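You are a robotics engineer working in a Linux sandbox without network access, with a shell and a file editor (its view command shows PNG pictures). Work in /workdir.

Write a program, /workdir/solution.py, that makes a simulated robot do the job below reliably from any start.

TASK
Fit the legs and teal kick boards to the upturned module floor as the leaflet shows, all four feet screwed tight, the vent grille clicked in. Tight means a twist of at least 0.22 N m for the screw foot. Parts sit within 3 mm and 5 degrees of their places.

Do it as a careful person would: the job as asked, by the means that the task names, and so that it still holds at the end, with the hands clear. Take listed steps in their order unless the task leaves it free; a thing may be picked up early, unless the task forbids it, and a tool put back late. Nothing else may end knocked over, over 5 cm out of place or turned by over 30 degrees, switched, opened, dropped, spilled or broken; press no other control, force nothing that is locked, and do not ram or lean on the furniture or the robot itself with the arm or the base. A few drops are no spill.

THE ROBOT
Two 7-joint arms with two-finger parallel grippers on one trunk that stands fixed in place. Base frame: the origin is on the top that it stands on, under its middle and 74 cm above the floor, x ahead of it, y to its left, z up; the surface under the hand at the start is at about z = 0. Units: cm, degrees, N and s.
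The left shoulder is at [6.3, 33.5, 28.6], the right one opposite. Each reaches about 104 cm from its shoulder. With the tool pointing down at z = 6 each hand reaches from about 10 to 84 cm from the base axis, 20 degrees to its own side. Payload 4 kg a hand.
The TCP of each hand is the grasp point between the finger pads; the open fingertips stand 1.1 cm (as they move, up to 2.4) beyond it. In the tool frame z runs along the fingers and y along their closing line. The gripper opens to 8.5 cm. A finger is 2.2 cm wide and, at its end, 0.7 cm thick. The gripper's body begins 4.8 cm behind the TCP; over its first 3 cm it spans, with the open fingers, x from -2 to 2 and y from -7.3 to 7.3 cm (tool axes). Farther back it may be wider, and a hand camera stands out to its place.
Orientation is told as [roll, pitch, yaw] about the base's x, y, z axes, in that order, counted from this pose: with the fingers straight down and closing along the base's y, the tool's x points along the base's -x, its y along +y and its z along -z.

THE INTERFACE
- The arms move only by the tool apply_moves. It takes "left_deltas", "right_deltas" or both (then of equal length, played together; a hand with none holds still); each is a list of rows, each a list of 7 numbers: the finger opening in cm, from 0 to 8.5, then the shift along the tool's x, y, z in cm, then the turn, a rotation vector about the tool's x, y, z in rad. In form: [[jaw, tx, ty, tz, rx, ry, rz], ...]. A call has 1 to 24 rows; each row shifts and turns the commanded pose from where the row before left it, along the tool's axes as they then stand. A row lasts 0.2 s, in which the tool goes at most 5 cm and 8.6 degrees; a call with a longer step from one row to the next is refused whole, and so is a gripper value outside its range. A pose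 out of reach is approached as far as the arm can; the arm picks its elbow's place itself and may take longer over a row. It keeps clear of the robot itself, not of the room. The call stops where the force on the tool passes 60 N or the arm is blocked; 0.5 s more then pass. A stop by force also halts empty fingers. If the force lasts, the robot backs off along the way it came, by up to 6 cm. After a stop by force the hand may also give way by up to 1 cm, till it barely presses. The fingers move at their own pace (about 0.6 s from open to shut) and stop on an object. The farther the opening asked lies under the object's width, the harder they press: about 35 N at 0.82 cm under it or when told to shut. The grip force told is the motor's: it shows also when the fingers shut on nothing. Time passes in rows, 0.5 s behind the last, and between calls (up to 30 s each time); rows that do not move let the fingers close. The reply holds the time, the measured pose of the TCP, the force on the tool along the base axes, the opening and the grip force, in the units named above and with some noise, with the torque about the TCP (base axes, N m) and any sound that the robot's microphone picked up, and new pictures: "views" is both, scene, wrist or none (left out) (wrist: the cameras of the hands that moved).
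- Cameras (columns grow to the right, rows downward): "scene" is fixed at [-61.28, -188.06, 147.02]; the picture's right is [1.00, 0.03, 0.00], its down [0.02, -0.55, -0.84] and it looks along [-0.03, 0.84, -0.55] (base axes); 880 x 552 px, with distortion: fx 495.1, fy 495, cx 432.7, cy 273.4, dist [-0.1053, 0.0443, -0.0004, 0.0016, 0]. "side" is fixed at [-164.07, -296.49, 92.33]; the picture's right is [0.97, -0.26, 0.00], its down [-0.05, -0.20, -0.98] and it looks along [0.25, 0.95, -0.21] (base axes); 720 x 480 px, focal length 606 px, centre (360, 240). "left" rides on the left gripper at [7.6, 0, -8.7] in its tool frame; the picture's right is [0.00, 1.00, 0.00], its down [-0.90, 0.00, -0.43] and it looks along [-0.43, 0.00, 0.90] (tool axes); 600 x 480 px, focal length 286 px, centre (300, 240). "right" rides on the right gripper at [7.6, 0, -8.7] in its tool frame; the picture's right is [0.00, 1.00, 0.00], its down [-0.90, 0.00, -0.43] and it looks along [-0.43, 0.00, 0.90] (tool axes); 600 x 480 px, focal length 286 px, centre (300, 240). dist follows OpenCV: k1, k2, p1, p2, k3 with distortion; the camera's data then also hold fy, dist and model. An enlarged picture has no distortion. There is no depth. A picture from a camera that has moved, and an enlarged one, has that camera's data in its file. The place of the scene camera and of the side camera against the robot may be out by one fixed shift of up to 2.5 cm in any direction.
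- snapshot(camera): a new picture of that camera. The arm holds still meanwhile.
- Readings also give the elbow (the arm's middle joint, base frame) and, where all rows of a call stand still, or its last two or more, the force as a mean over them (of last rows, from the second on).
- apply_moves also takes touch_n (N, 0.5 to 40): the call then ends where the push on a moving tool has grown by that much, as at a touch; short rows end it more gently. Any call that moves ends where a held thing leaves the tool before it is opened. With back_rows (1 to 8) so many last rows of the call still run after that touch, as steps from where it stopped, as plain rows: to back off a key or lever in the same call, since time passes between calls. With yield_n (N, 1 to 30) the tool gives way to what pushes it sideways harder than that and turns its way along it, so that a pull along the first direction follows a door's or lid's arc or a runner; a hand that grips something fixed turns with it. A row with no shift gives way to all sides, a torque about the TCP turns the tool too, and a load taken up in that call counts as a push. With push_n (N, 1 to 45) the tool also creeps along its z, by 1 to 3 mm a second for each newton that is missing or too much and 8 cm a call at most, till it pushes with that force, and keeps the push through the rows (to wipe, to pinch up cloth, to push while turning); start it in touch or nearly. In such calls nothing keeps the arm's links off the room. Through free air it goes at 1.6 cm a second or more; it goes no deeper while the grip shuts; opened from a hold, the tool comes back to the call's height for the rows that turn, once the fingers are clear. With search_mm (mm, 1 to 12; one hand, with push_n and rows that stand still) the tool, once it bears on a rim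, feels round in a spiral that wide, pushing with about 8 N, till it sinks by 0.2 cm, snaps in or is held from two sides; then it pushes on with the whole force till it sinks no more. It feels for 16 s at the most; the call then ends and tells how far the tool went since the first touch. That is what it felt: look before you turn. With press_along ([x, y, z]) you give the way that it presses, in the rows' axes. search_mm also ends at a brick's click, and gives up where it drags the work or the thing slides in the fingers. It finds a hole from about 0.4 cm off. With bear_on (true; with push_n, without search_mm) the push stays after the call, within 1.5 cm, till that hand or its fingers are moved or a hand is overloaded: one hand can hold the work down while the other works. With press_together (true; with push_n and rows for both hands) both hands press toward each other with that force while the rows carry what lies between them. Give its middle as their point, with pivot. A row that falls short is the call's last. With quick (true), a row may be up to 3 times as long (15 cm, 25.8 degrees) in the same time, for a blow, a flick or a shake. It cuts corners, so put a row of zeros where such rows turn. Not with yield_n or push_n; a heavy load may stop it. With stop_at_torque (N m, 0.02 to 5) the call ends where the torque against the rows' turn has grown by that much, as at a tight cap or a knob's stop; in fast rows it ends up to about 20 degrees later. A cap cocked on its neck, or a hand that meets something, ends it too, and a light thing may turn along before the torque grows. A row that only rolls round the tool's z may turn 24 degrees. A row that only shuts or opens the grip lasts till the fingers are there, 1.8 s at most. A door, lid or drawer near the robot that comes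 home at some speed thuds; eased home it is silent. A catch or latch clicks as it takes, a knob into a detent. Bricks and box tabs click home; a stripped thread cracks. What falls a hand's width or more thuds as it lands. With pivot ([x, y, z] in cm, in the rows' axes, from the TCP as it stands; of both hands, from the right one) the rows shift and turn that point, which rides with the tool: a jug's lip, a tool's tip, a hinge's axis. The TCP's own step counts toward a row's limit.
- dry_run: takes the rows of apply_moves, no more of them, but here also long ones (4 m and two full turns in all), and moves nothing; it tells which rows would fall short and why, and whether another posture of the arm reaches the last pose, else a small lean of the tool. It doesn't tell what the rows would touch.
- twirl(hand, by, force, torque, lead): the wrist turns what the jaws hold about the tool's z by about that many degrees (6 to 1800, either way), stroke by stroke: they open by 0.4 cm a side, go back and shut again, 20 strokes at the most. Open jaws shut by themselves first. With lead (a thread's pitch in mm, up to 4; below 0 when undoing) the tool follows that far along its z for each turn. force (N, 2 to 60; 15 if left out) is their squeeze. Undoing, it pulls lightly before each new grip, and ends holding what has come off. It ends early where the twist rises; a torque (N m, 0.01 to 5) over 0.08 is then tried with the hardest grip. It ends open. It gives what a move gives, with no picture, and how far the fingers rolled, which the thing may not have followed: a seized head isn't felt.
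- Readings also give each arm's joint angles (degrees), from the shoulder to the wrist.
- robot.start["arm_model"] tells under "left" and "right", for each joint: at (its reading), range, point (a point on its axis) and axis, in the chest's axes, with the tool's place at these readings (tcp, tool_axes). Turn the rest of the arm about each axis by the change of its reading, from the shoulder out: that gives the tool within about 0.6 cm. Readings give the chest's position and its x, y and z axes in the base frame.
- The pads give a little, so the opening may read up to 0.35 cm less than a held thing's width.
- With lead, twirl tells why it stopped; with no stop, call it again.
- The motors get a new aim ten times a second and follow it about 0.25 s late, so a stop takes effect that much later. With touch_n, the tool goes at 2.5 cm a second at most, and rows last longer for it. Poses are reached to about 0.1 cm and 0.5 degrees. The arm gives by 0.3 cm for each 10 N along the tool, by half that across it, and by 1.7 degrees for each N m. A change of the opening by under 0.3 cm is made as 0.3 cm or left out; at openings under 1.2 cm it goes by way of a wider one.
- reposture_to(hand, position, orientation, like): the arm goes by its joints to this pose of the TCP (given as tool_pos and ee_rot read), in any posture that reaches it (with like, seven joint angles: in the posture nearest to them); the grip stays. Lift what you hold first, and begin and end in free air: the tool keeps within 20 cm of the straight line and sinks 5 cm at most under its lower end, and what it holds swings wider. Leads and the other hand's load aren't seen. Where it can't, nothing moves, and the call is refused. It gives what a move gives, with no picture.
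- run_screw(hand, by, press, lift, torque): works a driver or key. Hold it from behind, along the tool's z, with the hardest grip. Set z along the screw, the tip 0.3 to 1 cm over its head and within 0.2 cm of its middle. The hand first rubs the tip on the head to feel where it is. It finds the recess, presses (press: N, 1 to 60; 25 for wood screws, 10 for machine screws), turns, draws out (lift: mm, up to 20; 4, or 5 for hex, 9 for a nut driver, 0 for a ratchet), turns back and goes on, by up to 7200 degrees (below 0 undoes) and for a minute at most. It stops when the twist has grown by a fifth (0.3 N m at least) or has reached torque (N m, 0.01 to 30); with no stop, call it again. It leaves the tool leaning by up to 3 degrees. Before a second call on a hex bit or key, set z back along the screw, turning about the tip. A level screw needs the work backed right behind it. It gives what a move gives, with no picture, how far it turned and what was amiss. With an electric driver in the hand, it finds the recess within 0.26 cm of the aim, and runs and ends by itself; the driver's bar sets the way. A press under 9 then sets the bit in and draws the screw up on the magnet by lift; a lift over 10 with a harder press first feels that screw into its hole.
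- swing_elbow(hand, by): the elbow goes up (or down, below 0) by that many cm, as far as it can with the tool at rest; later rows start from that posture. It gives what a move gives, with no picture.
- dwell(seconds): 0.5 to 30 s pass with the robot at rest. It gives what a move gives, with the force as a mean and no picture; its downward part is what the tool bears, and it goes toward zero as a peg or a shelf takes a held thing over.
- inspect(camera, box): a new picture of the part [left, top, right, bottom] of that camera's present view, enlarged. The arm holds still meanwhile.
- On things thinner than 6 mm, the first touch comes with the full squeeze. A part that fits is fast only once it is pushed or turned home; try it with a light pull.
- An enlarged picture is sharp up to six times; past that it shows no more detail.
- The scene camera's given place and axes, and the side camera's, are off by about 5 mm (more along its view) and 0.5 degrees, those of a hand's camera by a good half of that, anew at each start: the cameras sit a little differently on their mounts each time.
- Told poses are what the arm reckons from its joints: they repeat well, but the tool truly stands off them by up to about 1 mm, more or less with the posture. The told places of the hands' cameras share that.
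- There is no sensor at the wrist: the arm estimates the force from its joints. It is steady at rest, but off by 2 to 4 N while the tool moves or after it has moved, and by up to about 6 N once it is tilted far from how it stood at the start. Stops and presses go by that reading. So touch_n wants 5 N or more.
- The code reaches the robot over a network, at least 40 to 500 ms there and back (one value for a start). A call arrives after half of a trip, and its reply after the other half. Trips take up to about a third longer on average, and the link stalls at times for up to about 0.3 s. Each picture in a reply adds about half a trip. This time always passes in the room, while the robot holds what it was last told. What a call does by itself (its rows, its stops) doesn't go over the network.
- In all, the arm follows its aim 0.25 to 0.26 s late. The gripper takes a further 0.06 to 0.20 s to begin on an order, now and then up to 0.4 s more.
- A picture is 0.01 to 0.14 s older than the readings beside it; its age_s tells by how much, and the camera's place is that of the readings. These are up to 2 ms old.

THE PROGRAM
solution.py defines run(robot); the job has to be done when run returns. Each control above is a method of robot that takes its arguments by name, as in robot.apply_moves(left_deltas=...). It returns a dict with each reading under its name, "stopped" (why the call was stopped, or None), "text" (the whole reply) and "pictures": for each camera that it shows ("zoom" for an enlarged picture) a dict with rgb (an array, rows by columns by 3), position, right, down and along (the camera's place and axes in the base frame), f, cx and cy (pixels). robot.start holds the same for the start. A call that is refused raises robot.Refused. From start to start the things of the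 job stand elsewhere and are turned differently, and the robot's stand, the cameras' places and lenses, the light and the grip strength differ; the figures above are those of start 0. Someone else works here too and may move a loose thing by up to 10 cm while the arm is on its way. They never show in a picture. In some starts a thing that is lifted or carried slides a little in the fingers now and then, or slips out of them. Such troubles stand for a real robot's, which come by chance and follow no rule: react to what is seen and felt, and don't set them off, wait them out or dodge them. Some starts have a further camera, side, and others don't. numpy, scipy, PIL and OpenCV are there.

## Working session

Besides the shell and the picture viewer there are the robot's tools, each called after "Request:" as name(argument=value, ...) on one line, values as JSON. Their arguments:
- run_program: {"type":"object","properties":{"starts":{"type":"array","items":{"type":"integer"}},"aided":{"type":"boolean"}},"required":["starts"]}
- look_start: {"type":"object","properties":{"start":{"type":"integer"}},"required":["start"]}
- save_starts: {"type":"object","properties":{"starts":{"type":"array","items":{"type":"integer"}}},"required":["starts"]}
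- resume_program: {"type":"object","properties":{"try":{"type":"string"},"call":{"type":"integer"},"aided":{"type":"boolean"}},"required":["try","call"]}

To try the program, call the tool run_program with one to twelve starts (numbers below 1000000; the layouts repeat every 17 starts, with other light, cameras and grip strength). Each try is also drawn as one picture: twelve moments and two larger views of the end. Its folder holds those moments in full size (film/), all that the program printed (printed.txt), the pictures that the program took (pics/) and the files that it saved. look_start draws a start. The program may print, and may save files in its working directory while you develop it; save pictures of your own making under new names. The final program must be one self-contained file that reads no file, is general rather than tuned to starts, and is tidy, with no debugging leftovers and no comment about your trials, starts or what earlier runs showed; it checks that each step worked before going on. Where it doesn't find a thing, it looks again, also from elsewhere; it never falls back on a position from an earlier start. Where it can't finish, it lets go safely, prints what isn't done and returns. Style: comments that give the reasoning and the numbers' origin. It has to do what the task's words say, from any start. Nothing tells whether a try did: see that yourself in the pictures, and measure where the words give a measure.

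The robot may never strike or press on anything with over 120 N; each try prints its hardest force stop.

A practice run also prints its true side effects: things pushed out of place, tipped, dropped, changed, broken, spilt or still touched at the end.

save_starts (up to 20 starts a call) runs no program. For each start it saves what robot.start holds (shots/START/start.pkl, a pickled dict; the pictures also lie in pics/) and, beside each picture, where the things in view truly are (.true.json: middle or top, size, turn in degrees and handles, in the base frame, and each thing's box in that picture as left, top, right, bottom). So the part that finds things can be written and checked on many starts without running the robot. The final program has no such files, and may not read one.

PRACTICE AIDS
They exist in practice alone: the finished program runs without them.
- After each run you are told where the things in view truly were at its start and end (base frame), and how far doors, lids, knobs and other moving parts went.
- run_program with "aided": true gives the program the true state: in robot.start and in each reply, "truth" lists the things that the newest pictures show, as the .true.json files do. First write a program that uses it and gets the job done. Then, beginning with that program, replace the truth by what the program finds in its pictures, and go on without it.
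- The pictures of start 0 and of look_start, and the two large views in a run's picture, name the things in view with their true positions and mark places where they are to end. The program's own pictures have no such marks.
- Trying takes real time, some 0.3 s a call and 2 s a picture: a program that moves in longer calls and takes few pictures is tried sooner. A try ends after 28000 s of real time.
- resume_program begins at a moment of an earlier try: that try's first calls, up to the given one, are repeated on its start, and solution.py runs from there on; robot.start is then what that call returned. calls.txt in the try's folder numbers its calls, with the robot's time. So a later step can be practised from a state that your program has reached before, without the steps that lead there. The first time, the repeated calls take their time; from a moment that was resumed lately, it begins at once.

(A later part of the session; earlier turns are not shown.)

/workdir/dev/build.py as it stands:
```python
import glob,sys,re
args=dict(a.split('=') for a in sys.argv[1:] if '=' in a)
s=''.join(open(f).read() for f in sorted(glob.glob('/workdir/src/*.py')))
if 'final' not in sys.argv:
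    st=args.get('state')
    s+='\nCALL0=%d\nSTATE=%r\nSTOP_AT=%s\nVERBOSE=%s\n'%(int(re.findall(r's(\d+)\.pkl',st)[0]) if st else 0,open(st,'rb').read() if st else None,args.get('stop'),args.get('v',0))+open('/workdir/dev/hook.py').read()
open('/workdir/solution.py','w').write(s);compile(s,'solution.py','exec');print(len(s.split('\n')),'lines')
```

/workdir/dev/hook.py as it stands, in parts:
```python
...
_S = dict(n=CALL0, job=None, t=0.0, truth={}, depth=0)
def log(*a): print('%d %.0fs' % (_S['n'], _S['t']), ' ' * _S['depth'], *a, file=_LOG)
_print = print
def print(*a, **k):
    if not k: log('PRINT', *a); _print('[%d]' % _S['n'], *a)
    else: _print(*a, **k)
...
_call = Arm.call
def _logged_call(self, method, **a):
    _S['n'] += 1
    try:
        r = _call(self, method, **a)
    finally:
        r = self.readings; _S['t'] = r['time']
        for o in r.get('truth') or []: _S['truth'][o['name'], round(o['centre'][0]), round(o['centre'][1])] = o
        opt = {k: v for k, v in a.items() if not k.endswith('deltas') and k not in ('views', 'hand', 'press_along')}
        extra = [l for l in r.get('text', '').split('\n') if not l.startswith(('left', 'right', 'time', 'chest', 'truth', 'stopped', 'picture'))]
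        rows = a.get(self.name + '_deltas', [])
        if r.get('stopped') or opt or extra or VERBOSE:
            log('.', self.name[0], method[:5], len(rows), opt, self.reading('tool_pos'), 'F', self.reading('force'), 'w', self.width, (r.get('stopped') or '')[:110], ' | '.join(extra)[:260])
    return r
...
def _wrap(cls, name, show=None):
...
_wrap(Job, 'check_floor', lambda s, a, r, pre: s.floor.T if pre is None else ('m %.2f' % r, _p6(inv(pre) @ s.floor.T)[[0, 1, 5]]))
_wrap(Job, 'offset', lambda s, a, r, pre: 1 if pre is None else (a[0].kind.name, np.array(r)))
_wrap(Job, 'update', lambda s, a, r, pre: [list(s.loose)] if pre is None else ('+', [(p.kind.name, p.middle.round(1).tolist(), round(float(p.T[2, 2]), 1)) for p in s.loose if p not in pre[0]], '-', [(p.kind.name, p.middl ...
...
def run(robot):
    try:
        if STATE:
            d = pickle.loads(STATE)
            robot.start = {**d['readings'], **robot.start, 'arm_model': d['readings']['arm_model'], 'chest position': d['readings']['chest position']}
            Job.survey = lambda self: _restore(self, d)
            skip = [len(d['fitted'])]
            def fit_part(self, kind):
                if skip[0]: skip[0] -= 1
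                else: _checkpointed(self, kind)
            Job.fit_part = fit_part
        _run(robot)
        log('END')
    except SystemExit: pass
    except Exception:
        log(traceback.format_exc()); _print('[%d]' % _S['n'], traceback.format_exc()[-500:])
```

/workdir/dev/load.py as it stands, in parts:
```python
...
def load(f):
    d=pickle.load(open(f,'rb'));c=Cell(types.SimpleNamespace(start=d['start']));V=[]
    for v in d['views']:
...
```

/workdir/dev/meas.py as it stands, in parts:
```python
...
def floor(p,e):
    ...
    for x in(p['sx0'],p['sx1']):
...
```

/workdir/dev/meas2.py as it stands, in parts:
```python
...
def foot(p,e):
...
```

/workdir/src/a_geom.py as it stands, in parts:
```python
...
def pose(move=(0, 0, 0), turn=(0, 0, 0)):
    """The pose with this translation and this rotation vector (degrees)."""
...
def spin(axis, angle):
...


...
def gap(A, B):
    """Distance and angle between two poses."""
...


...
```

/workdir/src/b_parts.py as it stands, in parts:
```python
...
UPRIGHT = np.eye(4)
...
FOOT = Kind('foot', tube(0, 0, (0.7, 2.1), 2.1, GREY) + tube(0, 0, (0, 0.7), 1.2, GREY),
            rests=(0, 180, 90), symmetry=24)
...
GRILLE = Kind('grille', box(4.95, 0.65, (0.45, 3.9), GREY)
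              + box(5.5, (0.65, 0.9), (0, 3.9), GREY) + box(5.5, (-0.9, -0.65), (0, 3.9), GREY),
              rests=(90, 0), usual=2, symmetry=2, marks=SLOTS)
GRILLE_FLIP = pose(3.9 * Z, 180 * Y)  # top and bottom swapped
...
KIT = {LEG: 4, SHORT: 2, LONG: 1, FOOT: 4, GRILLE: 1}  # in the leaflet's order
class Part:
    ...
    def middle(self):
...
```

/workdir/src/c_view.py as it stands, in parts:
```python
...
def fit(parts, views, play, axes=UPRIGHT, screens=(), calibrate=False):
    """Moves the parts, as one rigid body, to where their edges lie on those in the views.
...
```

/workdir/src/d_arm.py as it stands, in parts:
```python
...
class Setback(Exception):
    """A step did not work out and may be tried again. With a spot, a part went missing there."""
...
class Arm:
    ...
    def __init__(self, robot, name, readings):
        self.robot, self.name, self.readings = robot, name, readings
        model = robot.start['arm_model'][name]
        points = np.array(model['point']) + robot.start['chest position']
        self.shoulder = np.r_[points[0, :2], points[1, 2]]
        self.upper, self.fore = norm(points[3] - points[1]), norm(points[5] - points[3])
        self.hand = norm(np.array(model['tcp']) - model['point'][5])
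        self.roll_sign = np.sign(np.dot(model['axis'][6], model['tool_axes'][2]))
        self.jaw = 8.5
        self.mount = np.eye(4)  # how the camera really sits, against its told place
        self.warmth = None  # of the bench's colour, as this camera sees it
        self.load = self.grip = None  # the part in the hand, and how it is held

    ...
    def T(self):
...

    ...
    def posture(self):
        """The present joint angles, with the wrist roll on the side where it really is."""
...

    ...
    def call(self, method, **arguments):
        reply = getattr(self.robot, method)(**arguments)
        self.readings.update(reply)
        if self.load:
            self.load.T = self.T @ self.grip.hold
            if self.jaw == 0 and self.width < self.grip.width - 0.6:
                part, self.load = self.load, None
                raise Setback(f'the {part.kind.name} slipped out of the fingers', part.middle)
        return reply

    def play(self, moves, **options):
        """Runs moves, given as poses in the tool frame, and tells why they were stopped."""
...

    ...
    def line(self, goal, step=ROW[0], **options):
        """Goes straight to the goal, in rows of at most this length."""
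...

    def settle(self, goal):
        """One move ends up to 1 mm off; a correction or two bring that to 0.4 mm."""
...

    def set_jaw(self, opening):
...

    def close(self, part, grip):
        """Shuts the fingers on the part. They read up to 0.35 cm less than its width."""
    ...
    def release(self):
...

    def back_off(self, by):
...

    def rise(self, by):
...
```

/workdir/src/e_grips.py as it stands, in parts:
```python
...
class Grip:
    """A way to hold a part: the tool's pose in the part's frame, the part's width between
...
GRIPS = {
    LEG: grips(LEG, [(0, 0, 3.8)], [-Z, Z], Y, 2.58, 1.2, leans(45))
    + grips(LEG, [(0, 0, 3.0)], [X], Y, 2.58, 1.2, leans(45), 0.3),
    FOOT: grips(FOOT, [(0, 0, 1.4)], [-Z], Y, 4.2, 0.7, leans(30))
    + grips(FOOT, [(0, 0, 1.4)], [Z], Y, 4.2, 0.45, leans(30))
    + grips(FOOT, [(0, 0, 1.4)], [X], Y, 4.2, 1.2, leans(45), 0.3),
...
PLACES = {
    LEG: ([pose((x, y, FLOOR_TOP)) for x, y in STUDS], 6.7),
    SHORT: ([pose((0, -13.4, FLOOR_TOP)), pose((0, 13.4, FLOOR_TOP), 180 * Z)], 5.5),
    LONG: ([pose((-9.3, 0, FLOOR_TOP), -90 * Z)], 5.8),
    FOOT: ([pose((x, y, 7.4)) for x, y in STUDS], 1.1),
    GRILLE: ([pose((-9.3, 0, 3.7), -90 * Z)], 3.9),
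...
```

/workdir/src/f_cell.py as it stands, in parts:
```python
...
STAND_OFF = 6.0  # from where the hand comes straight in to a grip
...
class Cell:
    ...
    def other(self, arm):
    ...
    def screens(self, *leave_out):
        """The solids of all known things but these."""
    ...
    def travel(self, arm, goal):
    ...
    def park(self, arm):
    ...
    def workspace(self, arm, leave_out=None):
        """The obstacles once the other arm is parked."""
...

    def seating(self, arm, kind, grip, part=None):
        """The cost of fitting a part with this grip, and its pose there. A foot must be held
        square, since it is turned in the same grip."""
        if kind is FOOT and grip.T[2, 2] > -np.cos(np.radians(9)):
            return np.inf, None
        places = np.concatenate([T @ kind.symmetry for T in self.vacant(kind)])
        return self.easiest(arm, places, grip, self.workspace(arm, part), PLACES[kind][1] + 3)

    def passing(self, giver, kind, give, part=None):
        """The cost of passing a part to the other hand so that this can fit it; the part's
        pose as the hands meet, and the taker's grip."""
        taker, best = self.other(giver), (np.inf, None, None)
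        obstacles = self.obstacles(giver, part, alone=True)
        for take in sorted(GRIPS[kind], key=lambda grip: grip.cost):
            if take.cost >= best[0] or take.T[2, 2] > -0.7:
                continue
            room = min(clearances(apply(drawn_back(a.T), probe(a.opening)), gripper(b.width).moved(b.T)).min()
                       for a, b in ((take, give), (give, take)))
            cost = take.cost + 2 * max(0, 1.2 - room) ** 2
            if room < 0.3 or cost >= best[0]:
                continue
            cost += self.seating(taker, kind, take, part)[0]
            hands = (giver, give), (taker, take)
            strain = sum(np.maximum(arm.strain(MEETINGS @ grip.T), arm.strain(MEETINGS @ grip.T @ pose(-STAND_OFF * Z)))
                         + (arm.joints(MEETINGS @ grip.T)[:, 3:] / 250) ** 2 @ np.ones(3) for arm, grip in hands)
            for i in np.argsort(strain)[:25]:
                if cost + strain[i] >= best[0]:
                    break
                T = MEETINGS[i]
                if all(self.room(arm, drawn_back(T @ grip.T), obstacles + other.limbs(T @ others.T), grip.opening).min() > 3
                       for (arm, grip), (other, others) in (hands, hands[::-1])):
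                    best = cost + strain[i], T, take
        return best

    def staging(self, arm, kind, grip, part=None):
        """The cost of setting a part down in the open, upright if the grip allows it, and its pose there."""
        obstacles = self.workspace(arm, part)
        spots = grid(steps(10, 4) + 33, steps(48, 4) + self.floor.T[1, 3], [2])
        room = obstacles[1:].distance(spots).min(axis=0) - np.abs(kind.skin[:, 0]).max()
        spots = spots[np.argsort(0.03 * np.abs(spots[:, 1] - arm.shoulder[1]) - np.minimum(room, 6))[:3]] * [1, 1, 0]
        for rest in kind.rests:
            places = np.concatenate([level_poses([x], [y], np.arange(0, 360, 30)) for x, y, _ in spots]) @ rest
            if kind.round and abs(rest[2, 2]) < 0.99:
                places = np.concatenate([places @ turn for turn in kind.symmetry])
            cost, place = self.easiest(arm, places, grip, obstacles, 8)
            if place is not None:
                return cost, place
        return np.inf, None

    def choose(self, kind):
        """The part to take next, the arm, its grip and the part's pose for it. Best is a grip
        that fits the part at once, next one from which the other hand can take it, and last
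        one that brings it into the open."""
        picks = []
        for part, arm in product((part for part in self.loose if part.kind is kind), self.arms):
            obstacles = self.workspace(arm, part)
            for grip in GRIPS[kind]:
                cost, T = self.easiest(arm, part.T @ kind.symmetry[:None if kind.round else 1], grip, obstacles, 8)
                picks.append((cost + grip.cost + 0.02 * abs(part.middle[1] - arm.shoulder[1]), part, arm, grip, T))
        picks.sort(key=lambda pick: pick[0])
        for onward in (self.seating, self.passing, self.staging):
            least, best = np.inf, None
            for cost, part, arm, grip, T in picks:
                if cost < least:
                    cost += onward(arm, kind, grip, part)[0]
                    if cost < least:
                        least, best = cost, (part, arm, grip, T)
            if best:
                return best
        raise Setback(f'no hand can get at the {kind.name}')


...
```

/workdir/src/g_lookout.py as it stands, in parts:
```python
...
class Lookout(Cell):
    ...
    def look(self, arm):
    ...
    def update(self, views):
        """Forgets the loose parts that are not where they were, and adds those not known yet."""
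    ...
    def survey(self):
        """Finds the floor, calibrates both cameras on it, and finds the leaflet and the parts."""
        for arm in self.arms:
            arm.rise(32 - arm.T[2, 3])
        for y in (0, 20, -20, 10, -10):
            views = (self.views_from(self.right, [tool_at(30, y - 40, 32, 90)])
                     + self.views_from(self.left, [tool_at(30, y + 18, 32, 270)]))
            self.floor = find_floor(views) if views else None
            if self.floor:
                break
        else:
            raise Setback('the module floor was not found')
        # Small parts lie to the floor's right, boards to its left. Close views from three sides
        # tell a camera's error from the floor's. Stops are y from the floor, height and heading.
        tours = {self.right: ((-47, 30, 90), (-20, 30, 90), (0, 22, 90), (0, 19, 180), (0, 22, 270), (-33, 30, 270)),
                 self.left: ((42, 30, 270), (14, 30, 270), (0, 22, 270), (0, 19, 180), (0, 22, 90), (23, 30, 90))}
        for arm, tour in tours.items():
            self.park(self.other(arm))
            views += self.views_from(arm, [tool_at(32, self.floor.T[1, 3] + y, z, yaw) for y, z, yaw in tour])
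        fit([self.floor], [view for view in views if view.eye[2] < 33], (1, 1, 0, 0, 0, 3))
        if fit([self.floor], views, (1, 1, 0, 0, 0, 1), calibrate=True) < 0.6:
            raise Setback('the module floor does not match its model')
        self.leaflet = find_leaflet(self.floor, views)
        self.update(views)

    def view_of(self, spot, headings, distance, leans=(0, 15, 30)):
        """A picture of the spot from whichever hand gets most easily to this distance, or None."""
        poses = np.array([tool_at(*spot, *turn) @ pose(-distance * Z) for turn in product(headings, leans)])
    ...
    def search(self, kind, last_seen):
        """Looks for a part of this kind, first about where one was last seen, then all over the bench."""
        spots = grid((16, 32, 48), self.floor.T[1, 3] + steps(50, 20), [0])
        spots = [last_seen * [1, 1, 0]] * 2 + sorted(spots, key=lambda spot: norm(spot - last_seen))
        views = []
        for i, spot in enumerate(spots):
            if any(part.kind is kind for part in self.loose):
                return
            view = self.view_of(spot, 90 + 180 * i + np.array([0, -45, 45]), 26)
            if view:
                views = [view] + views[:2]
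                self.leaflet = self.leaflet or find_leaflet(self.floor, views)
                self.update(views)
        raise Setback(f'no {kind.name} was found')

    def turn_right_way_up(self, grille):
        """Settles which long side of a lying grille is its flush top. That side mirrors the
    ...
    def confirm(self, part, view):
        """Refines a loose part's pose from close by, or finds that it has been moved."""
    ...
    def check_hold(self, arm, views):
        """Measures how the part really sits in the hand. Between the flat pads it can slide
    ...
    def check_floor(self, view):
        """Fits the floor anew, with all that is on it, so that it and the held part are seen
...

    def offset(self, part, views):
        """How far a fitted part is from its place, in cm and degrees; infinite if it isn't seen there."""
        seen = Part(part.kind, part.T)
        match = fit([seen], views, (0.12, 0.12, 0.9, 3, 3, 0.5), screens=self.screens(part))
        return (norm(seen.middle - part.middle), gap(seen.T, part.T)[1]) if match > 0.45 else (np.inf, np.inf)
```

```bash
cd /workdir; grep -v "travel\|update + \[\] - \[\]\|line_up\|insert\|  pick \|check_floor" runs/020_start0/log.txt | sed 's/ cpu [0-9.]*//; s/  */ /g' | cut -c1-230 | sed -n '1,200p' | awk '/fit_part foot/{n++} n<2 || n>3'
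```

```text
167 0s === fit_part short board
167 0s choose [34.54 24.49 3.54] left grip [0. 0. 5.65] [ 0. 0. -1.] q [-17. 26. 133. 0. 21. -17.]
171 347s confirm 0.97 [-0.08 -0.06 0. ]
173 351s . l apply 9 {'touch_n': 10.0} [34.44 24.47 6.28] F [0.2 1. 0. ] w 3.15 
176 355s check_hold m 0.93 d [0.02 0.07 0. ] [0.58 0.47 0.09] at [34.47 24.43 11.53]
178 360s check_hold m 0.91 d [ 0.01 -0.02 0.01] [ 0.2 -0.36 -0.02] at [ 32.37 -18.46 13.19]
182 365s check_hold m 0.91 d [-0.01 0. 0.02] [ 0.1 -0.13 0.01] at [ 32.46 -18.5 10.82]
186 371s check_hold m 0.90 d [0.01 0. 0.02] [ 0.05 0.01 -0.04] at [ 32.49 -18.4 10.89]
187 377s . l apply 24 {'touch_n': 8.0} [ 32.45 -18.36 7.68] F [-0.8 0.1 0.1] w 1.22 
188 378s . l apply 1 {'touch_n': 8.0} [ 32.44 -18.4 7.58] F [-1. 1.2 1.1] w 1.22 
189 379s check_hold m 0.86 d [-0.01 0.01 0.02] [-0.08 -0.01 0.01] at [ 32.47 -18.49 4.75]
192 384s offset short board [0.17 0.41]
192 384s === fit_part short board
192 384s choose [34.55 15.5 3.44] left grip [0. 0. 5.65] [ 0. 0. -1.] q [-32. 28. 126. 0. 25. -32.]
195 391s confirm 0.94 [-0.11 -0.07 0. ]
197 395s . l apply 9 {'touch_n': 10.0} [34.43 15.43 6.12] F [0.9 0.5 1.3] w 3.19 
200 399s check_hold m 0.94 d [ 0.03 0.07 -0.07] [0.75 0.76 0.02] at [34.49 15.46 11.48]
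203 409s . l swing 0 {'by': 20} [32.44 8.11 15.81] F [-0.2 0.9 -0.2] w 1.22 
204 410s check_hold m 0.91 d [ 0.03 -0.05 -0.04] [ 0.17 -0.59 0.07] at [32.43 8.16 13.16]
208 415s check_hold m 0.93 d [-0.01 0.01 -0. ] [ 0.05 -0.22 -0.03] at [32.37 8.29 10.93]
212 421s check_hold m 0.90 d [ 0. -0.01 0. ] [-0.01 0.01 0.09] at [32.46 8.34 10.84]
216 430s . l apply 24 {'touch_n': 8.0} [32.38 8.42 7.56] F [ 0.2 1.8 -0.9] w 1.22 
217 432s . l apply 1 {'touch_n': 8.0} [32.38 8.33 7.45] F [-1.3 1.8 3.8] w 1.22 
218 433s check_hold m 0.82 d [0. 0. 0.01] [ 0.05 -0.09 -0.01] at [32.35 8.4 4.79]
221 437s offset short board [0.18 0.66]
221 437s === fit_part long board
221 437s choose [35.53 33.46 3.5 ] left grip [-0.98 0. 3.55] [-0.26 0. -0.97] q [ 1. 35. 122. 0. 38. 0.]
225 449s . l swing 0 {'by': 20} [36.05 33.43 9.97] F [-0.1 0.3 0.8] w 3.19 
226 450s confirm 0.94 [-0.04 -0.03 0. ]
228 454s . l apply 9 {'touch_n': 10.0} [34.52 33.41 4.15] F [0.3 1. 1. ] w 3.19 
231 458s check_hold m 0.72 d [0.04 0.09 0.09] [ 0.3 0.93 -0.05] at [35.47 33.32 11.47]
233 464s check_hold m 0.75 d [ 0.01 -0. 0.01] [-0.08 0.07 -0.03] at [23.21 -4.98 13.46]
237 469s check_hold m 0.77 d [ 0.01 -0.01 0.01] [0.01 0.16 0.07] at [23.23 -5.08 11.26]
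241 479s . l apply 24 {'touch_n': 8.0} [23.24 -4. 5.95] F [-0.7 0.7 0. ] w 1.22 
242 480s . l apply 2 {'touch_n': 8.0} [23.26 -4.14 5.6 ] F [-1.3 1.6 0.5] w 1.22 
243 481s check_hold m 0.84 d [-0.04 0.01 -0.13] [ 0.02 -1.2 0.04] at [23.19 -5.14 4.91]
246 486s offset long board [0.04 0.99]
246 486s === fit_part foot
246 486s choose [ 35.3 -37.7 1.05] right grip [0. 0. 2.92] [ 0. 0. -1.] q [ -9. 32. 134. 0. 14. 6.]
250 500s confirm -0.01 [-1.3 1.15 0. ]
250 500s update + [('foot', [34.3, -32.5, 1.1], 1.0)] - []
250 500s PRINT Trying again: the foot is not where it was.
250 500s choose [ 34.27 -32.47 1.05] right grip [0. 0. 2.92] [ 0. 0. -1.] q [ 1. 31. 137. 0. 12. 1.]
253 510s confirm 0.83 [ 0.02 0.01 -0. ]
255 514s . r apply 9 {'touch_n': 10.0} [ 34.32 -32.44 2.95] F [-1. -0.5 0.5] w 6.16 
258 518s check_hold m 0.53 d [ 0.04 0.02 -0.02] [ 0. -0.41 -0. ] at [ 34.32 -32.47 9.08]
260 524s check_hold m 0.56 d [-0.01 -0.01 -0. ] [0.04 0.07 0. ] at [38.16 4.5 12.41]
263 528s check_hold m 0.50 d [ 0.01 -0.01 -0.01] [-0.03 -0.32 -0. ] at [38.22 4.52 10.3 ]
267 534s . r apply 5 {'touch_n': 8.0} [38.27 4.47 11.06] F [ 1. -0.8 2.5] w 4.29 
268 535s check_hold m 0.48 d [ 0.01 -0.01 -0.01] [-0.04 -0.38 0. ] at [38.3 4.54 9.23]
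269 541s . r apply 24 {'push_n': 6} [38.26 4.55 11.02] F [-0.7 -2.5 4. ] w 4.29 
270 543s tighten right foot
275 609s . r twirl 0 {'by': 1080, 'force': 15, 'torque': 0.65, 'lead': 1.25} [38.32 4.5 10.65] F [-1. 0.2 -0.1] w 6.38 fingers rolled: 790.0 | strokes: 5
276 670s . r twirl 0 {'by': 1080, 'force': 15, 'torque': 0.65, 'lead': 1.25} [38.34 4.52 10.38] F [-1.9 0.3 0.5] w 6.38 fingers rolled: 720.0 | strokes: 5
277 726s . r twirl 0 {'by': 1080, 'force': 15, 'torque': 0.65, 'lead': 1.25} [38.3 4.44 10.35] F [-1.4 0.3 0. ] w 6.38 the twist at the wrist rose to the torque asked for fingers rolled: 515.0 | strokes: 5
278 738s . r twirl 0 {'by': 1080, 'force': 15, 'torque': 0.65, 'lead': 1.25} [38.26 4.49 10.31] F [-0.9 -1.1 1. ] w 6.0 the twist at the wrist rose to the torque asked for fingers rolled: 1.0 | strokes: 2
280 740s offset foot [0.08 0.78]
357 1275s === fit_part foot
357 1275s choose [ 9.67 -23.84 1.05] right grip [-1.02 0. 3.17] [ 0.5 0. -0.87] q [ 72. 39. 141. -3. 30. 0.]
361 1288s confirm 0.91 [0.01 0.11 0. ]
363 1292s . r apply 9 {'touch_n': 10.0} [ 9.9 -22.67 3.19] F [-2.6 0.3 -0.2] w 6.27 
366 1296s check_hold m 0.70 d [-0.02 0.04 0.04] [-0.02 -0.81 0.01] at [ 9.71 -23.73 9.07]
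366 1296s set_down right 
368 1303s . r swing 0 {'by': 20} [ 24.07 -33.23 11.16] F [-1.1 -0.3 -0.6] w 4.03 
369 1304s check_hold m 0.62 d [-0.01 0.01 0.01] [-0.03 -0.05 0.01] at [ 23. -33.27 9. ]
370 1308s . r apply 12 {'touch_n': 12.0} [ 23.99 -33.21 5.32] F [-1.9 0.2 -0.3] w 4.03 
371 1310s . r apply 9 {'touch_n': 8.0} [ 24.02 -33.23 3.24] F [0.1 0.4 3.1] w 3.99 
373 1313s choose [ 23. -33.22 1.05] left grip [0. 0. 2.92] [ 0. 0. -1.] q [-76. 67. 43. 0. 70. -1.]
378 1328s confirm 0.86 [-0.01 -0.06 0. ]
380 1332s . l apply 9 {'touch_n': 10.0} [ 23.04 -33.24 2.88] F [-0.6 0.6 2.3] w 6.19 
383 1337s check_hold m 0.54 d [-0.07 0.04 -0.02] [-0.03 -0.35 -0. ] at [ 22.88 -33.21 9.08]
385 1343s check_hold m 0.57 d [-0. 0.03 0.01] [ 0.01 -0.47 -0. ] at [26.72 4.31 12.46]
387 1346s check_hold m 0.61 d [-0.03 0. 0.01] [ 0.03 -0.3 -0. ] at [26.67 4.24 10.29]
391 1351s check_hold m 0.59 d [-0.02 0. 0.02] [ 0.05 -0.27 0. ] at [26.76 4.47 10.19]
395 1358s . l apply 5 {'touch_n': 8.0} [26.65 4.45 11.03] F [0.6 1.6 0. ] w 4.26 
396 1359s check_hold m 0.53 d [ 0.01 -0. -0.02] [ 0.05 -1. 0. ] at [26.72 4.52 9.16]
397 1360s . l apply 3 {'push_n': 6} [26.65 4.45 11.02] F [-1.9 2.1 5.1] w 4.26 
398 1362s tighten left foot
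403 1429s . l twirl 0 {'by': 1080, 'force': 15, 'torque': 0.65, 'lead': 1.25} [26.62 4.44 10.58] F [-0.9 1.9 -0.1] w 6.35 fingers rolled: 800.0 | strokes: 5
404 1490s . l twirl 0 {'by': 1080, 'force': 15, 'torque': 0.65, 'lead': 1.25} [26.68 4.55 10.36] F [-0.8 0.7 1.5] w 6.35 fingers rolled: 720.0 | strokes: 5
405 1558s . l twirl 0 {'by': 1080, 'force': 15, 'torque': 0.65, 'lead': 1.25} [26.65 4.58 10.27] F [0.2 0.7 0.5] w 6.31 the twist at the wrist rose to the torque asked for fingers rolled: 636.0 | strokes: 6
406 1571s . l twirl 0 {'by': 1080, 'force': 15, 'torque': 0.65, 'lead': 1.25} [26.68 4.59 10.23] F [-0.2 0.4 0.3] w 6.0 the twist at the wrist rose to the torque asked for fingers rolled: 1.0 | strokes: 2
408 1573s offset foot [0.07 0.65]
408 1573s === fit_part grille
408 1573s turn_right_way_up grille
411 1583s confirm 0.93 [ 0.01 0.06 -0. ]
413 1590s confirm 0.89 [-0.02 -0.06 -0. ]
413 1590s choose [ 44.44 -33.13 0.9 ] right grip [3.7 1.61 1.95] [ 0. -1. 0.] q [ 5. 36. 121. -0. 23. 70.]
416 1601s confirm 0.98 [-0.02 0.01 -0. ]
418 1605s . r apply 9 {'touch_n': 10.0} [ 42.86 -29.74 2.52] F [-1.3 0.8 1. ] w 5.93 
421 1610s check_hold m 0.89 d [-0.01 -0.02 -0.01] [ 0.02 -0.42 -0.43] at [ 44.41 -33.15 8.89]
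421 1610s pass_over right 
426 1622s check_hold m 0.77 d [-0.05 0.04 0.18] [-0.27 -1.94 0.37] at [39.05 11.53 32.88]
428 1627s . l apply 9 {'touch_n': 10.0} [39.32 13.2 34.28] F [ 2. 0. -0.3] w 3.8 
433 1633s check_hold m 0.89 d [-0.02 0.07 0.04] [-0.13 -0.3 0.12] at [39.06 11.47 32.9 ]
436 1644s check_hold m 0.86 d [-0.09 0.03 -0.02] [-0.16 0.02 -0.12] at [23.08 -4.74 12.57]
440 1649s check_hold m 0.85 d [0.01 0.01 0.01] [-0.03 -0.01 -0.05] at [23.23 -4.96 10.28]
444 1658s . l apply 19 {'touch_n': 8.0} [23.3 -6.19 7.67] F [-1.5 0.1 1.8] w 1.79 
445 1662s . l apply 13 {'touch_n': 25} [23.28 -6.25 7.54] F [-3.2 4.1 24.6] w 1.79 heard: snap
446 1663s check_hold m 0.85 d [-0.04 0.01 0.05] [ 0.05 -0.16 -0.05] at [23.17 -4.96 5.62]
449 1668s offset grille [0.09 0.3 ]
450 1673s END
```

View /workdir/runs/020_start0/film.png

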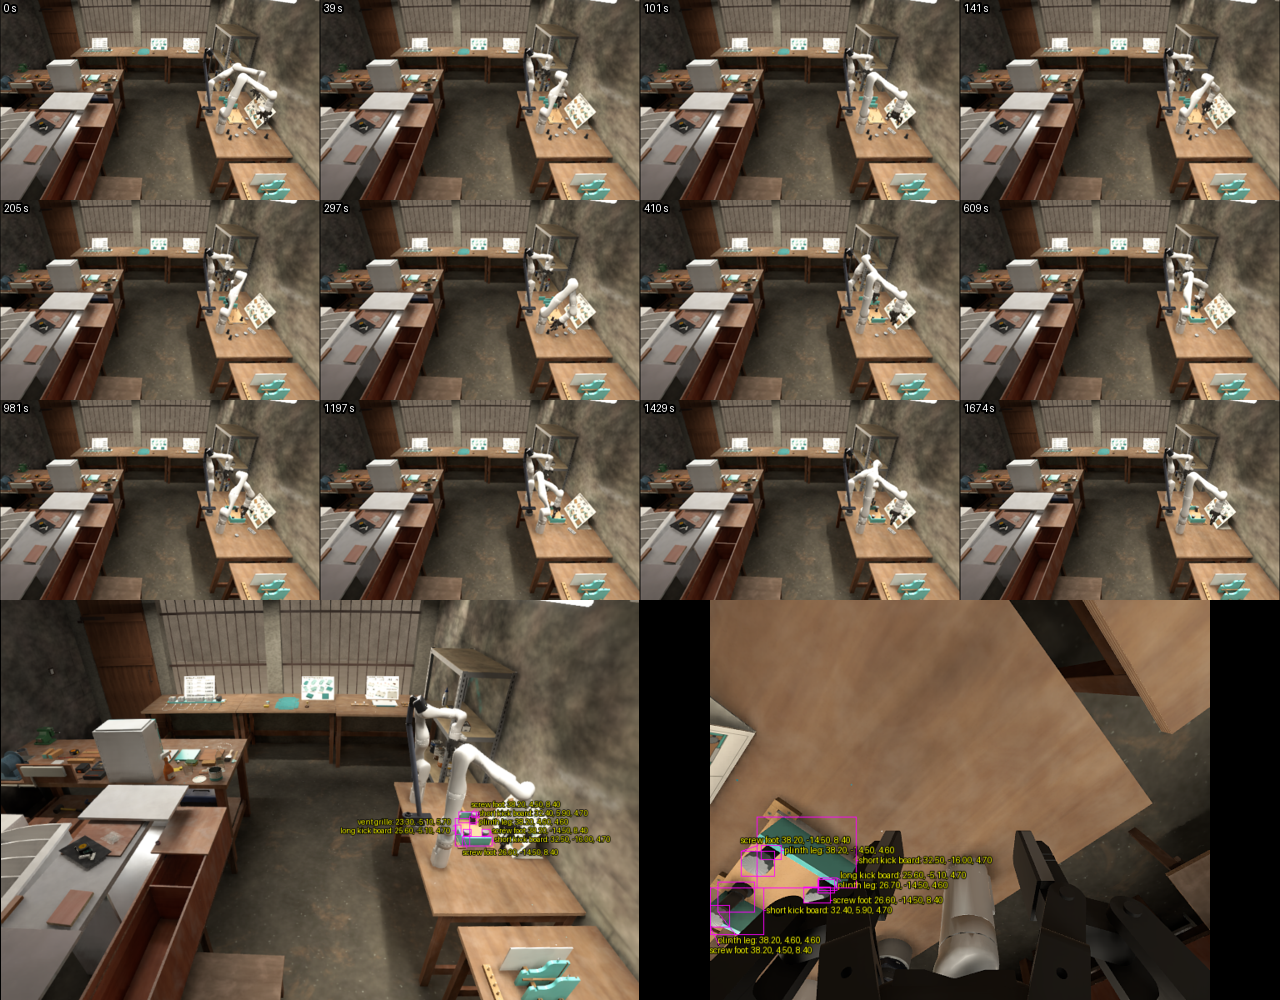

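```bash
cd /workdir; python - <<'EOF'
import re
p='/workdir/src/f_cell.py';s=open(p).read()
s=s.replace("def seating(self, arm, kind, grip, part=None):","def seating(self, arm, part, grip):").replace('''        square, since it is turned in the same grip."""
        if kind''','''        square, since it is turned in the same grip."""
        kind = part.kind
        if kind''')
s=s.replace("def passing(self, giver, kind, give, part=None):","def passing(self, giver, part, give):").replace("sorted(GRIPS[kind], key=lambda grip: grip.cost)","sorted(GRIPS[part.kind], key=lambda grip: grip.cost)").replace("self.seating(taker, kind, take, part)","self.seating(taker, part, take)")
s=s.replace("def staging(self, arm, kind, grip, part=None):","def staging(self, arm, part, grip):").replace('''        obstacles = self.workspace(arm, part)
        spots''','''        kind, obstacles = part.kind, self.workspace(arm, part)
        spots''').replace("onward(arm, kind, grip, part)","onward(arm, part, grip)")
open(p,'w').write(s)
p='/workdir/src/b_parts.py';s=open(p).read()
s=s.replace("rests=(90, 0), usual=2","rests=(90, 0, 180), usual=2")
open(p,'w').write(s)
p='/workdir/src/d_arm.py';s=open(p).read()
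s=s.replace('''        reply = getattr(self.robot, method)(**arguments)
        self.readings.update(reply)
''','''        try:
            reply = getattr(self.robot, method)(**arguments)
        except self.robot.Refused as refusal:
            raise Setback(f'the robot refused a move ({refusal})')
        self.readings.update(reply)
        self.heard += str(reply.get('heard', ''))
''').replace('''        self.load = self.grip = None''','''        self.heard = ''  # the sounds during its moves
        self.load = self.grip = None''')
open(p,'w').write(s)
p='/workdir/src/g_lookout.py';s=open(p).read()
s=s.replace('''            if any(part.kind is kind for part in self.loose):
                return
            view = self.view_of(''','''            view = self.view_of(''').replace('''                self.update(views)
        raise Setback(f'no {kind.name} was found')''','''                self.update(views)
            if any(part.kind is kind for part in self.loose):
                return
        raise Setback(f'no {kind.name} was found')''')
a=s.index('    def offset(')
s=s[:a]+'''    def in_place(self, part, views):
        """Whether a fitted part is seen within the task's 3 mm and 5 degrees of its place, and the part
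        as it is seen, if at all. Studs and notch leave it little room but to stand too high."""
        seen = Part(part.kind, part.T)
        if fit([seen], views, (0.12, 0.12, 0.9, 4, 4, 0.5), screens=self.screens(part)) < 0.45:
            return False, None
        return norm(seen.middle - part.middle) < 0.3 and gap(seen.T, part.T)[1] < 5, seen
'''
open(p,'w').write(s)
EOF
cat > src/h_job.py <<'EOF'


# ----------------------------------------------------------------------------- the job

TOUCH = 8.0  # N; the force reading is off by up to 4 N while the arm moves
CREEP = 0.25  # cm a row where the part may meet something: the stop's delay then adds under 10 N
PITCH = 1.25  # mm, measured on a foot as it goes down
TIGHT = 0.65  # N m; the 0.22 asked for, with room for the twist reading's error of 0.3
SQUARE = min(GRIPS[FOOT], key=lambda grip: grip.cost)


class Job(Lookout):

    def __init__(self, robot):
        super().__init__(robot)
        self.examined = None  # the grille, once it is known which way up it lies

    def pick(self, kind, last_seen):
        """Takes up a part of this kind and returns the arm that has it."""
        if not any(part.kind is kind for part in self.loose):
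            self.search(kind, last_seen)
        for part in list(self.loose):
            if part.kind is kind is GRILLE and abs(part.T[2, 2]) < 0.5 and part is not self.examined:
                self.turn_right_way_up(part)
                self.examined = part
        part, arm, grip, part.T = self.choose(kind)
        self.park(self.other(arm))
        arm.set_jaw(grip.opening)
        self.travel(arm, part.T @ grip.T @ pose(-STAND_OFF * Z))
        view = self.look(arm)
        self.confirm(part, view)
        self.update([view])
        if part not in self.loose or not self.take(arm, part, grip):
            raise Setback(f'the fingers missed the {kind.name}', part.middle)
        self.loose.remove(part)
        arm.rise(8)
        self.check_hold(arm, [self.look(arm)])
        return arm

    def take(self, arm, part, grip):
        """Moves in from the stand-off and shuts the fingers; backs off if that fails."""
        goal = part.T @ grip.T
        arm.line(goal @ pose(-0.7 * STAND_OFF * Z))
        for force in (TOUCH + 2, TOUCH + 6):  # the lighter touch is now and then a false one
            if gap(arm.T, goal)[0] > 0.25:
                arm.line(goal, 0.5, touch_n=force)
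        if gap(arm.T, goal)[0] < 0.3 and arm.close(part, grip):
            return True
        arm.back_off(STAND_OFF)
        return False

    def pass_over(self, giver, meeting, grip):
        """Passes the giver's part to the other hand."""
        taker, part = self.other(giver), giver.load
        self.park(taker)
        self.travel(giver, meeting @ giver.grip.T)
        taker.set_jaw(grip.opening)
        self.travel(taker, meeting @ grip.T @ pose(-STAND_OFF * Z))
        self.check_hold(giver, [self.look(giver), self.look(taker)])
        if not self.take(taker, part, grip):
            raise Setback(f'the {taker.name} hand missed the {part.kind.name}')
        giver.release()
        giver.back_off(STAND_OFF + 2)
        self.check_hold(taker, [self.look(taker), self.look(giver)])

    def set_down(self, arm, place):
        """Puts the held part on the bench."""
        part = arm.load
        self.travel(arm, pose(8 * Z) @ place @ arm.grip.T)
        view = self.look(arm)
        self.check_hold(arm, [view])
        self.update([view])
        arm.line(pose(2 * Z) @ place @ arm.grip.T, 0.5, touch_n=TOUCH + 4)
        if not self.lower(arm, place[2, 3] - 0.05):
            arm.rise(8)
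            raise Setback(f'something is in the way of the {part.kind.name}')
        arm.release()
        part.T = place
        self.loose.append(part)
        arm.back_off(STAND_OFF)

    def line_up(self, arm, local):
        """Brings the held part just over its place, which is given in the floor's frame. Part
        and floor are measured in the same picture, till one shows that nothing is left to correct."""
        above = pose((PLACES[arm.load.kind][1] + 0.7) * Z)
        for _ in range(4):
            arm.settle(above @ self.floor.T @ local @ arm.grip.T)
            view = self.look(arm)
            if self.check_hold(arm, [view]) < 0.3:
                raise Setback(f'the {arm.load.kind.name} is not seen in the hand')
            self.check_floor(view)
            if (np.array(gap(arm.load.T, above @ self.floor.T @ local)) < (0.15, 1.5)).all():
                break
        arm.settle(above @ self.floor.T @ local @ arm.grip.T)

    def lower(self, arm, height):
        """Lowers the held part straight down to this height. Tells whether it got there."""
        for _ in range(2):  # a touch stop is now and then a false one
            arm.line(pose((height - arm.load.T[2, 3]) * Z) @ arm.T, CREEP, touch_n=TOUCH)
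            if arm.load.T[2, 3] < height + 0.3:
                return True
        return False

    def insert(self, arm, place):
        """Lowers the held part into its place and lets go of it there."""
        part, kind = arm.load, arm.load.kind
        local, entry = inv(self.floor.T) @ place, PLACES[kind][1]
        self.travel(arm, pose((entry + 3) * Z) @ place @ arm.grip.T)
        self.check_hold(arm, [self.look(arm)])
        self.line_up(arm, local)
        # A foot sinks 0.4 cm on to its stud before the thread takes it.
        height = local[2, 3] + (entry - 0.4 if kind is FOOT else 0)
        arm.heard = ''
        if not self.lower(arm, height) and part.T[2, 3] > height + (0.8 if kind is GRILLE else 0):
            arm.play([UPRIGHT] * 2, push_n=TOUCH, search_mm=3, press_along=(arm.T[:3, :3].T @ -Z).tolist())
            self.lower(arm, height)
        clicked = kind is not GRILLE or part.T[2, 3] < height + 0.8 and self.click(arm)
        self.check_hold(arm, [self.look(arm)])
        too_high = part.middle[2] - kind.middle[2] - height
        if too_high > 0.35 or not clicked:
            arm.rise(entry + 3 - too_high)
            if kind is GRILLE and 0.25 < too_high < 0.8:  # on its flush side it stands 0.45 cm too high
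                arm.grip = Grip(inv(GRILLE_FLIP) @ arm.grip.T, arm.grip.width)
            raise Setback(f'the {kind.name} did not go in')
        if kind is FOOT:
            self.start_thread(arm)
        arm.release()
        part.T = self.floor.T @ local
        self.fitted.append(part)
        if kind is FOOT:
            self.tighten(arm, part)
        arm.back_off(STAND_OFF)
        self.verify(part, self.look(arm))

    def verify(self, part, view):
        """Checks a part that has just been fitted; if in doubt, from other sides too. One that
        is not in its place counts as loose again."""
        for heading in (90, 270, None):
            if view:
                self.check_floor(view)
                good, seen = self.in_place(part, [view])
                if good:
                    return
            view = heading and self.view_of(part.middle, heading + np.array([0, -45, 45]), 16)
        self.fitted.remove(part)
        if seen:
            self.loose.append(seen)
        raise Setback(f'the {part.kind.name} is not in its place', part.middle)

    def click(self, arm):
        """Presses the grille home, no harder than it takes for its catch to be heard."""
        for force in (20, 30, 40):
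            if not any(sound in arm.heard for sound in ('snap', 'click')):
                arm.line(pose(-1.6 * Z) @ arm.T, 0.12, touch_n=force)
        return any(sound in arm.heard for sound in ('snap', 'click'))

    def start_thread(self, arm):
        """Turns the foot in about its own axis, which need not be the tool's, under a light push."""
        step = inv(arm.T) @ arm.load.T @ spin(Z, -7) @ arm.grip.T
        rows = int(np.clip((150 - arm.posture()[5]) / 7, 1, 24))
        arm.play([step] * rows, push_n=6)

    def tighten(self, arm, foot):
        """Screws the foot down till the twist stops it, and then once more to see that it holds."""
        square = pose(0.55 * Z) @ foot.T @ FOOT.symmetry @ SQUARE.T
        arm.set_jaw(SQUARE.opening)
        arm.settle(square[gap(arm.T, square)[1].argmin()])
        for _ in range(6):
            reply = arm.call('twirl', hand=arm.name, by=1080, force=15, torque=TIGHT, lead=PITCH)
            arm.jaw = arm.width
            if 'torque' in (reply['stopped'] or '') and abs(reply['fingers rolled']) < 20:
                return
        raise Setback('a foot did not come tight')

    def fit_part(self, kind):
        """Fits one part of this kind, whatever it takes on the way."""
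        last_seen = self.floor.middle
        for _ in range(12):
            try:
                arm = next((arm for arm in self.arms if arm.load), None) or self.pick(kind, last_seen)
                _, place = self.seating(arm, arm.load, arm.grip)
                if place is not None:
                    self.park(self.other(arm))
                    return self.insert(arm, place)
                _, meeting, grip = self.passing(arm, arm.load, arm.grip)
                if meeting is not None:
                    self.pass_over(arm, meeting, grip)
                    continue
                _, place = self.staging(arm, arm.load, arm.grip)
                if place is None:
                    raise Setback(f'there is no place to put the {kind.name}')
                self.park(self.other(arm))
                self.set_down(arm, place)
            except Setback as setback:
                print(f'Trying again: {setback}.')
                last_seen = last_seen if setback.spot is None else setback.spot
        raise Setback(f'the {kind.name} could not be fitted')


def run(robot):
    job = Job(robot)
    job.survey()
    for kind, count in KIT.items():
        for _ in range(count):
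            job.fit_part(kind)
    for arm in job.arms:
        job.park(arm)
EOF
python - <<'EOF'
p='/workdir/dev/hook.py';s=open(p).read()
s=s.replace("_wrap(Job, 'offset', lambda s, a, r, pre: 1 if pre is None else (a[0].kind.name, np.array(r)))","_wrap(Job, 'in_place', lambda s, a, r, pre: 1 if pre is None else (a[0].kind.name, r[0], r[1] and np.r_[r[1].middle - a[0].middle, gap(r[1].T, a[0].T)[1]]))")
s=s.replace("    if not k: log('PRINT', *a); _print('[%d]' % _S['n'], *a)","    if not k: log('PRINT', *a); _print('[%d]' % _S['n'], str(a[0]).replace('Trying again: ', '')[:90]) if _S.setdefault('np', []).append(1) or len(_S['np']) < 7 else None")
s=s.replace("_print('[%d]' % _S['n'], traceback.format_exc()[-500:])","_print('[%d]' % _S['n'], traceback.format_exc()[-120:])")
s=s.replace("    try:\n        r = _call(self, method, **a)\n","    try:\n        r = _call(self, method, **a)\n        if 'heard' in r['text'] and 'heard' not in r: log('KEYS', list(r))\n")
s=s.replace("extra = [l for l in","extra = [l for l in")
open(p,'w').write(s)
EOF
python dev/build.py
```

```text
1537 lines
```

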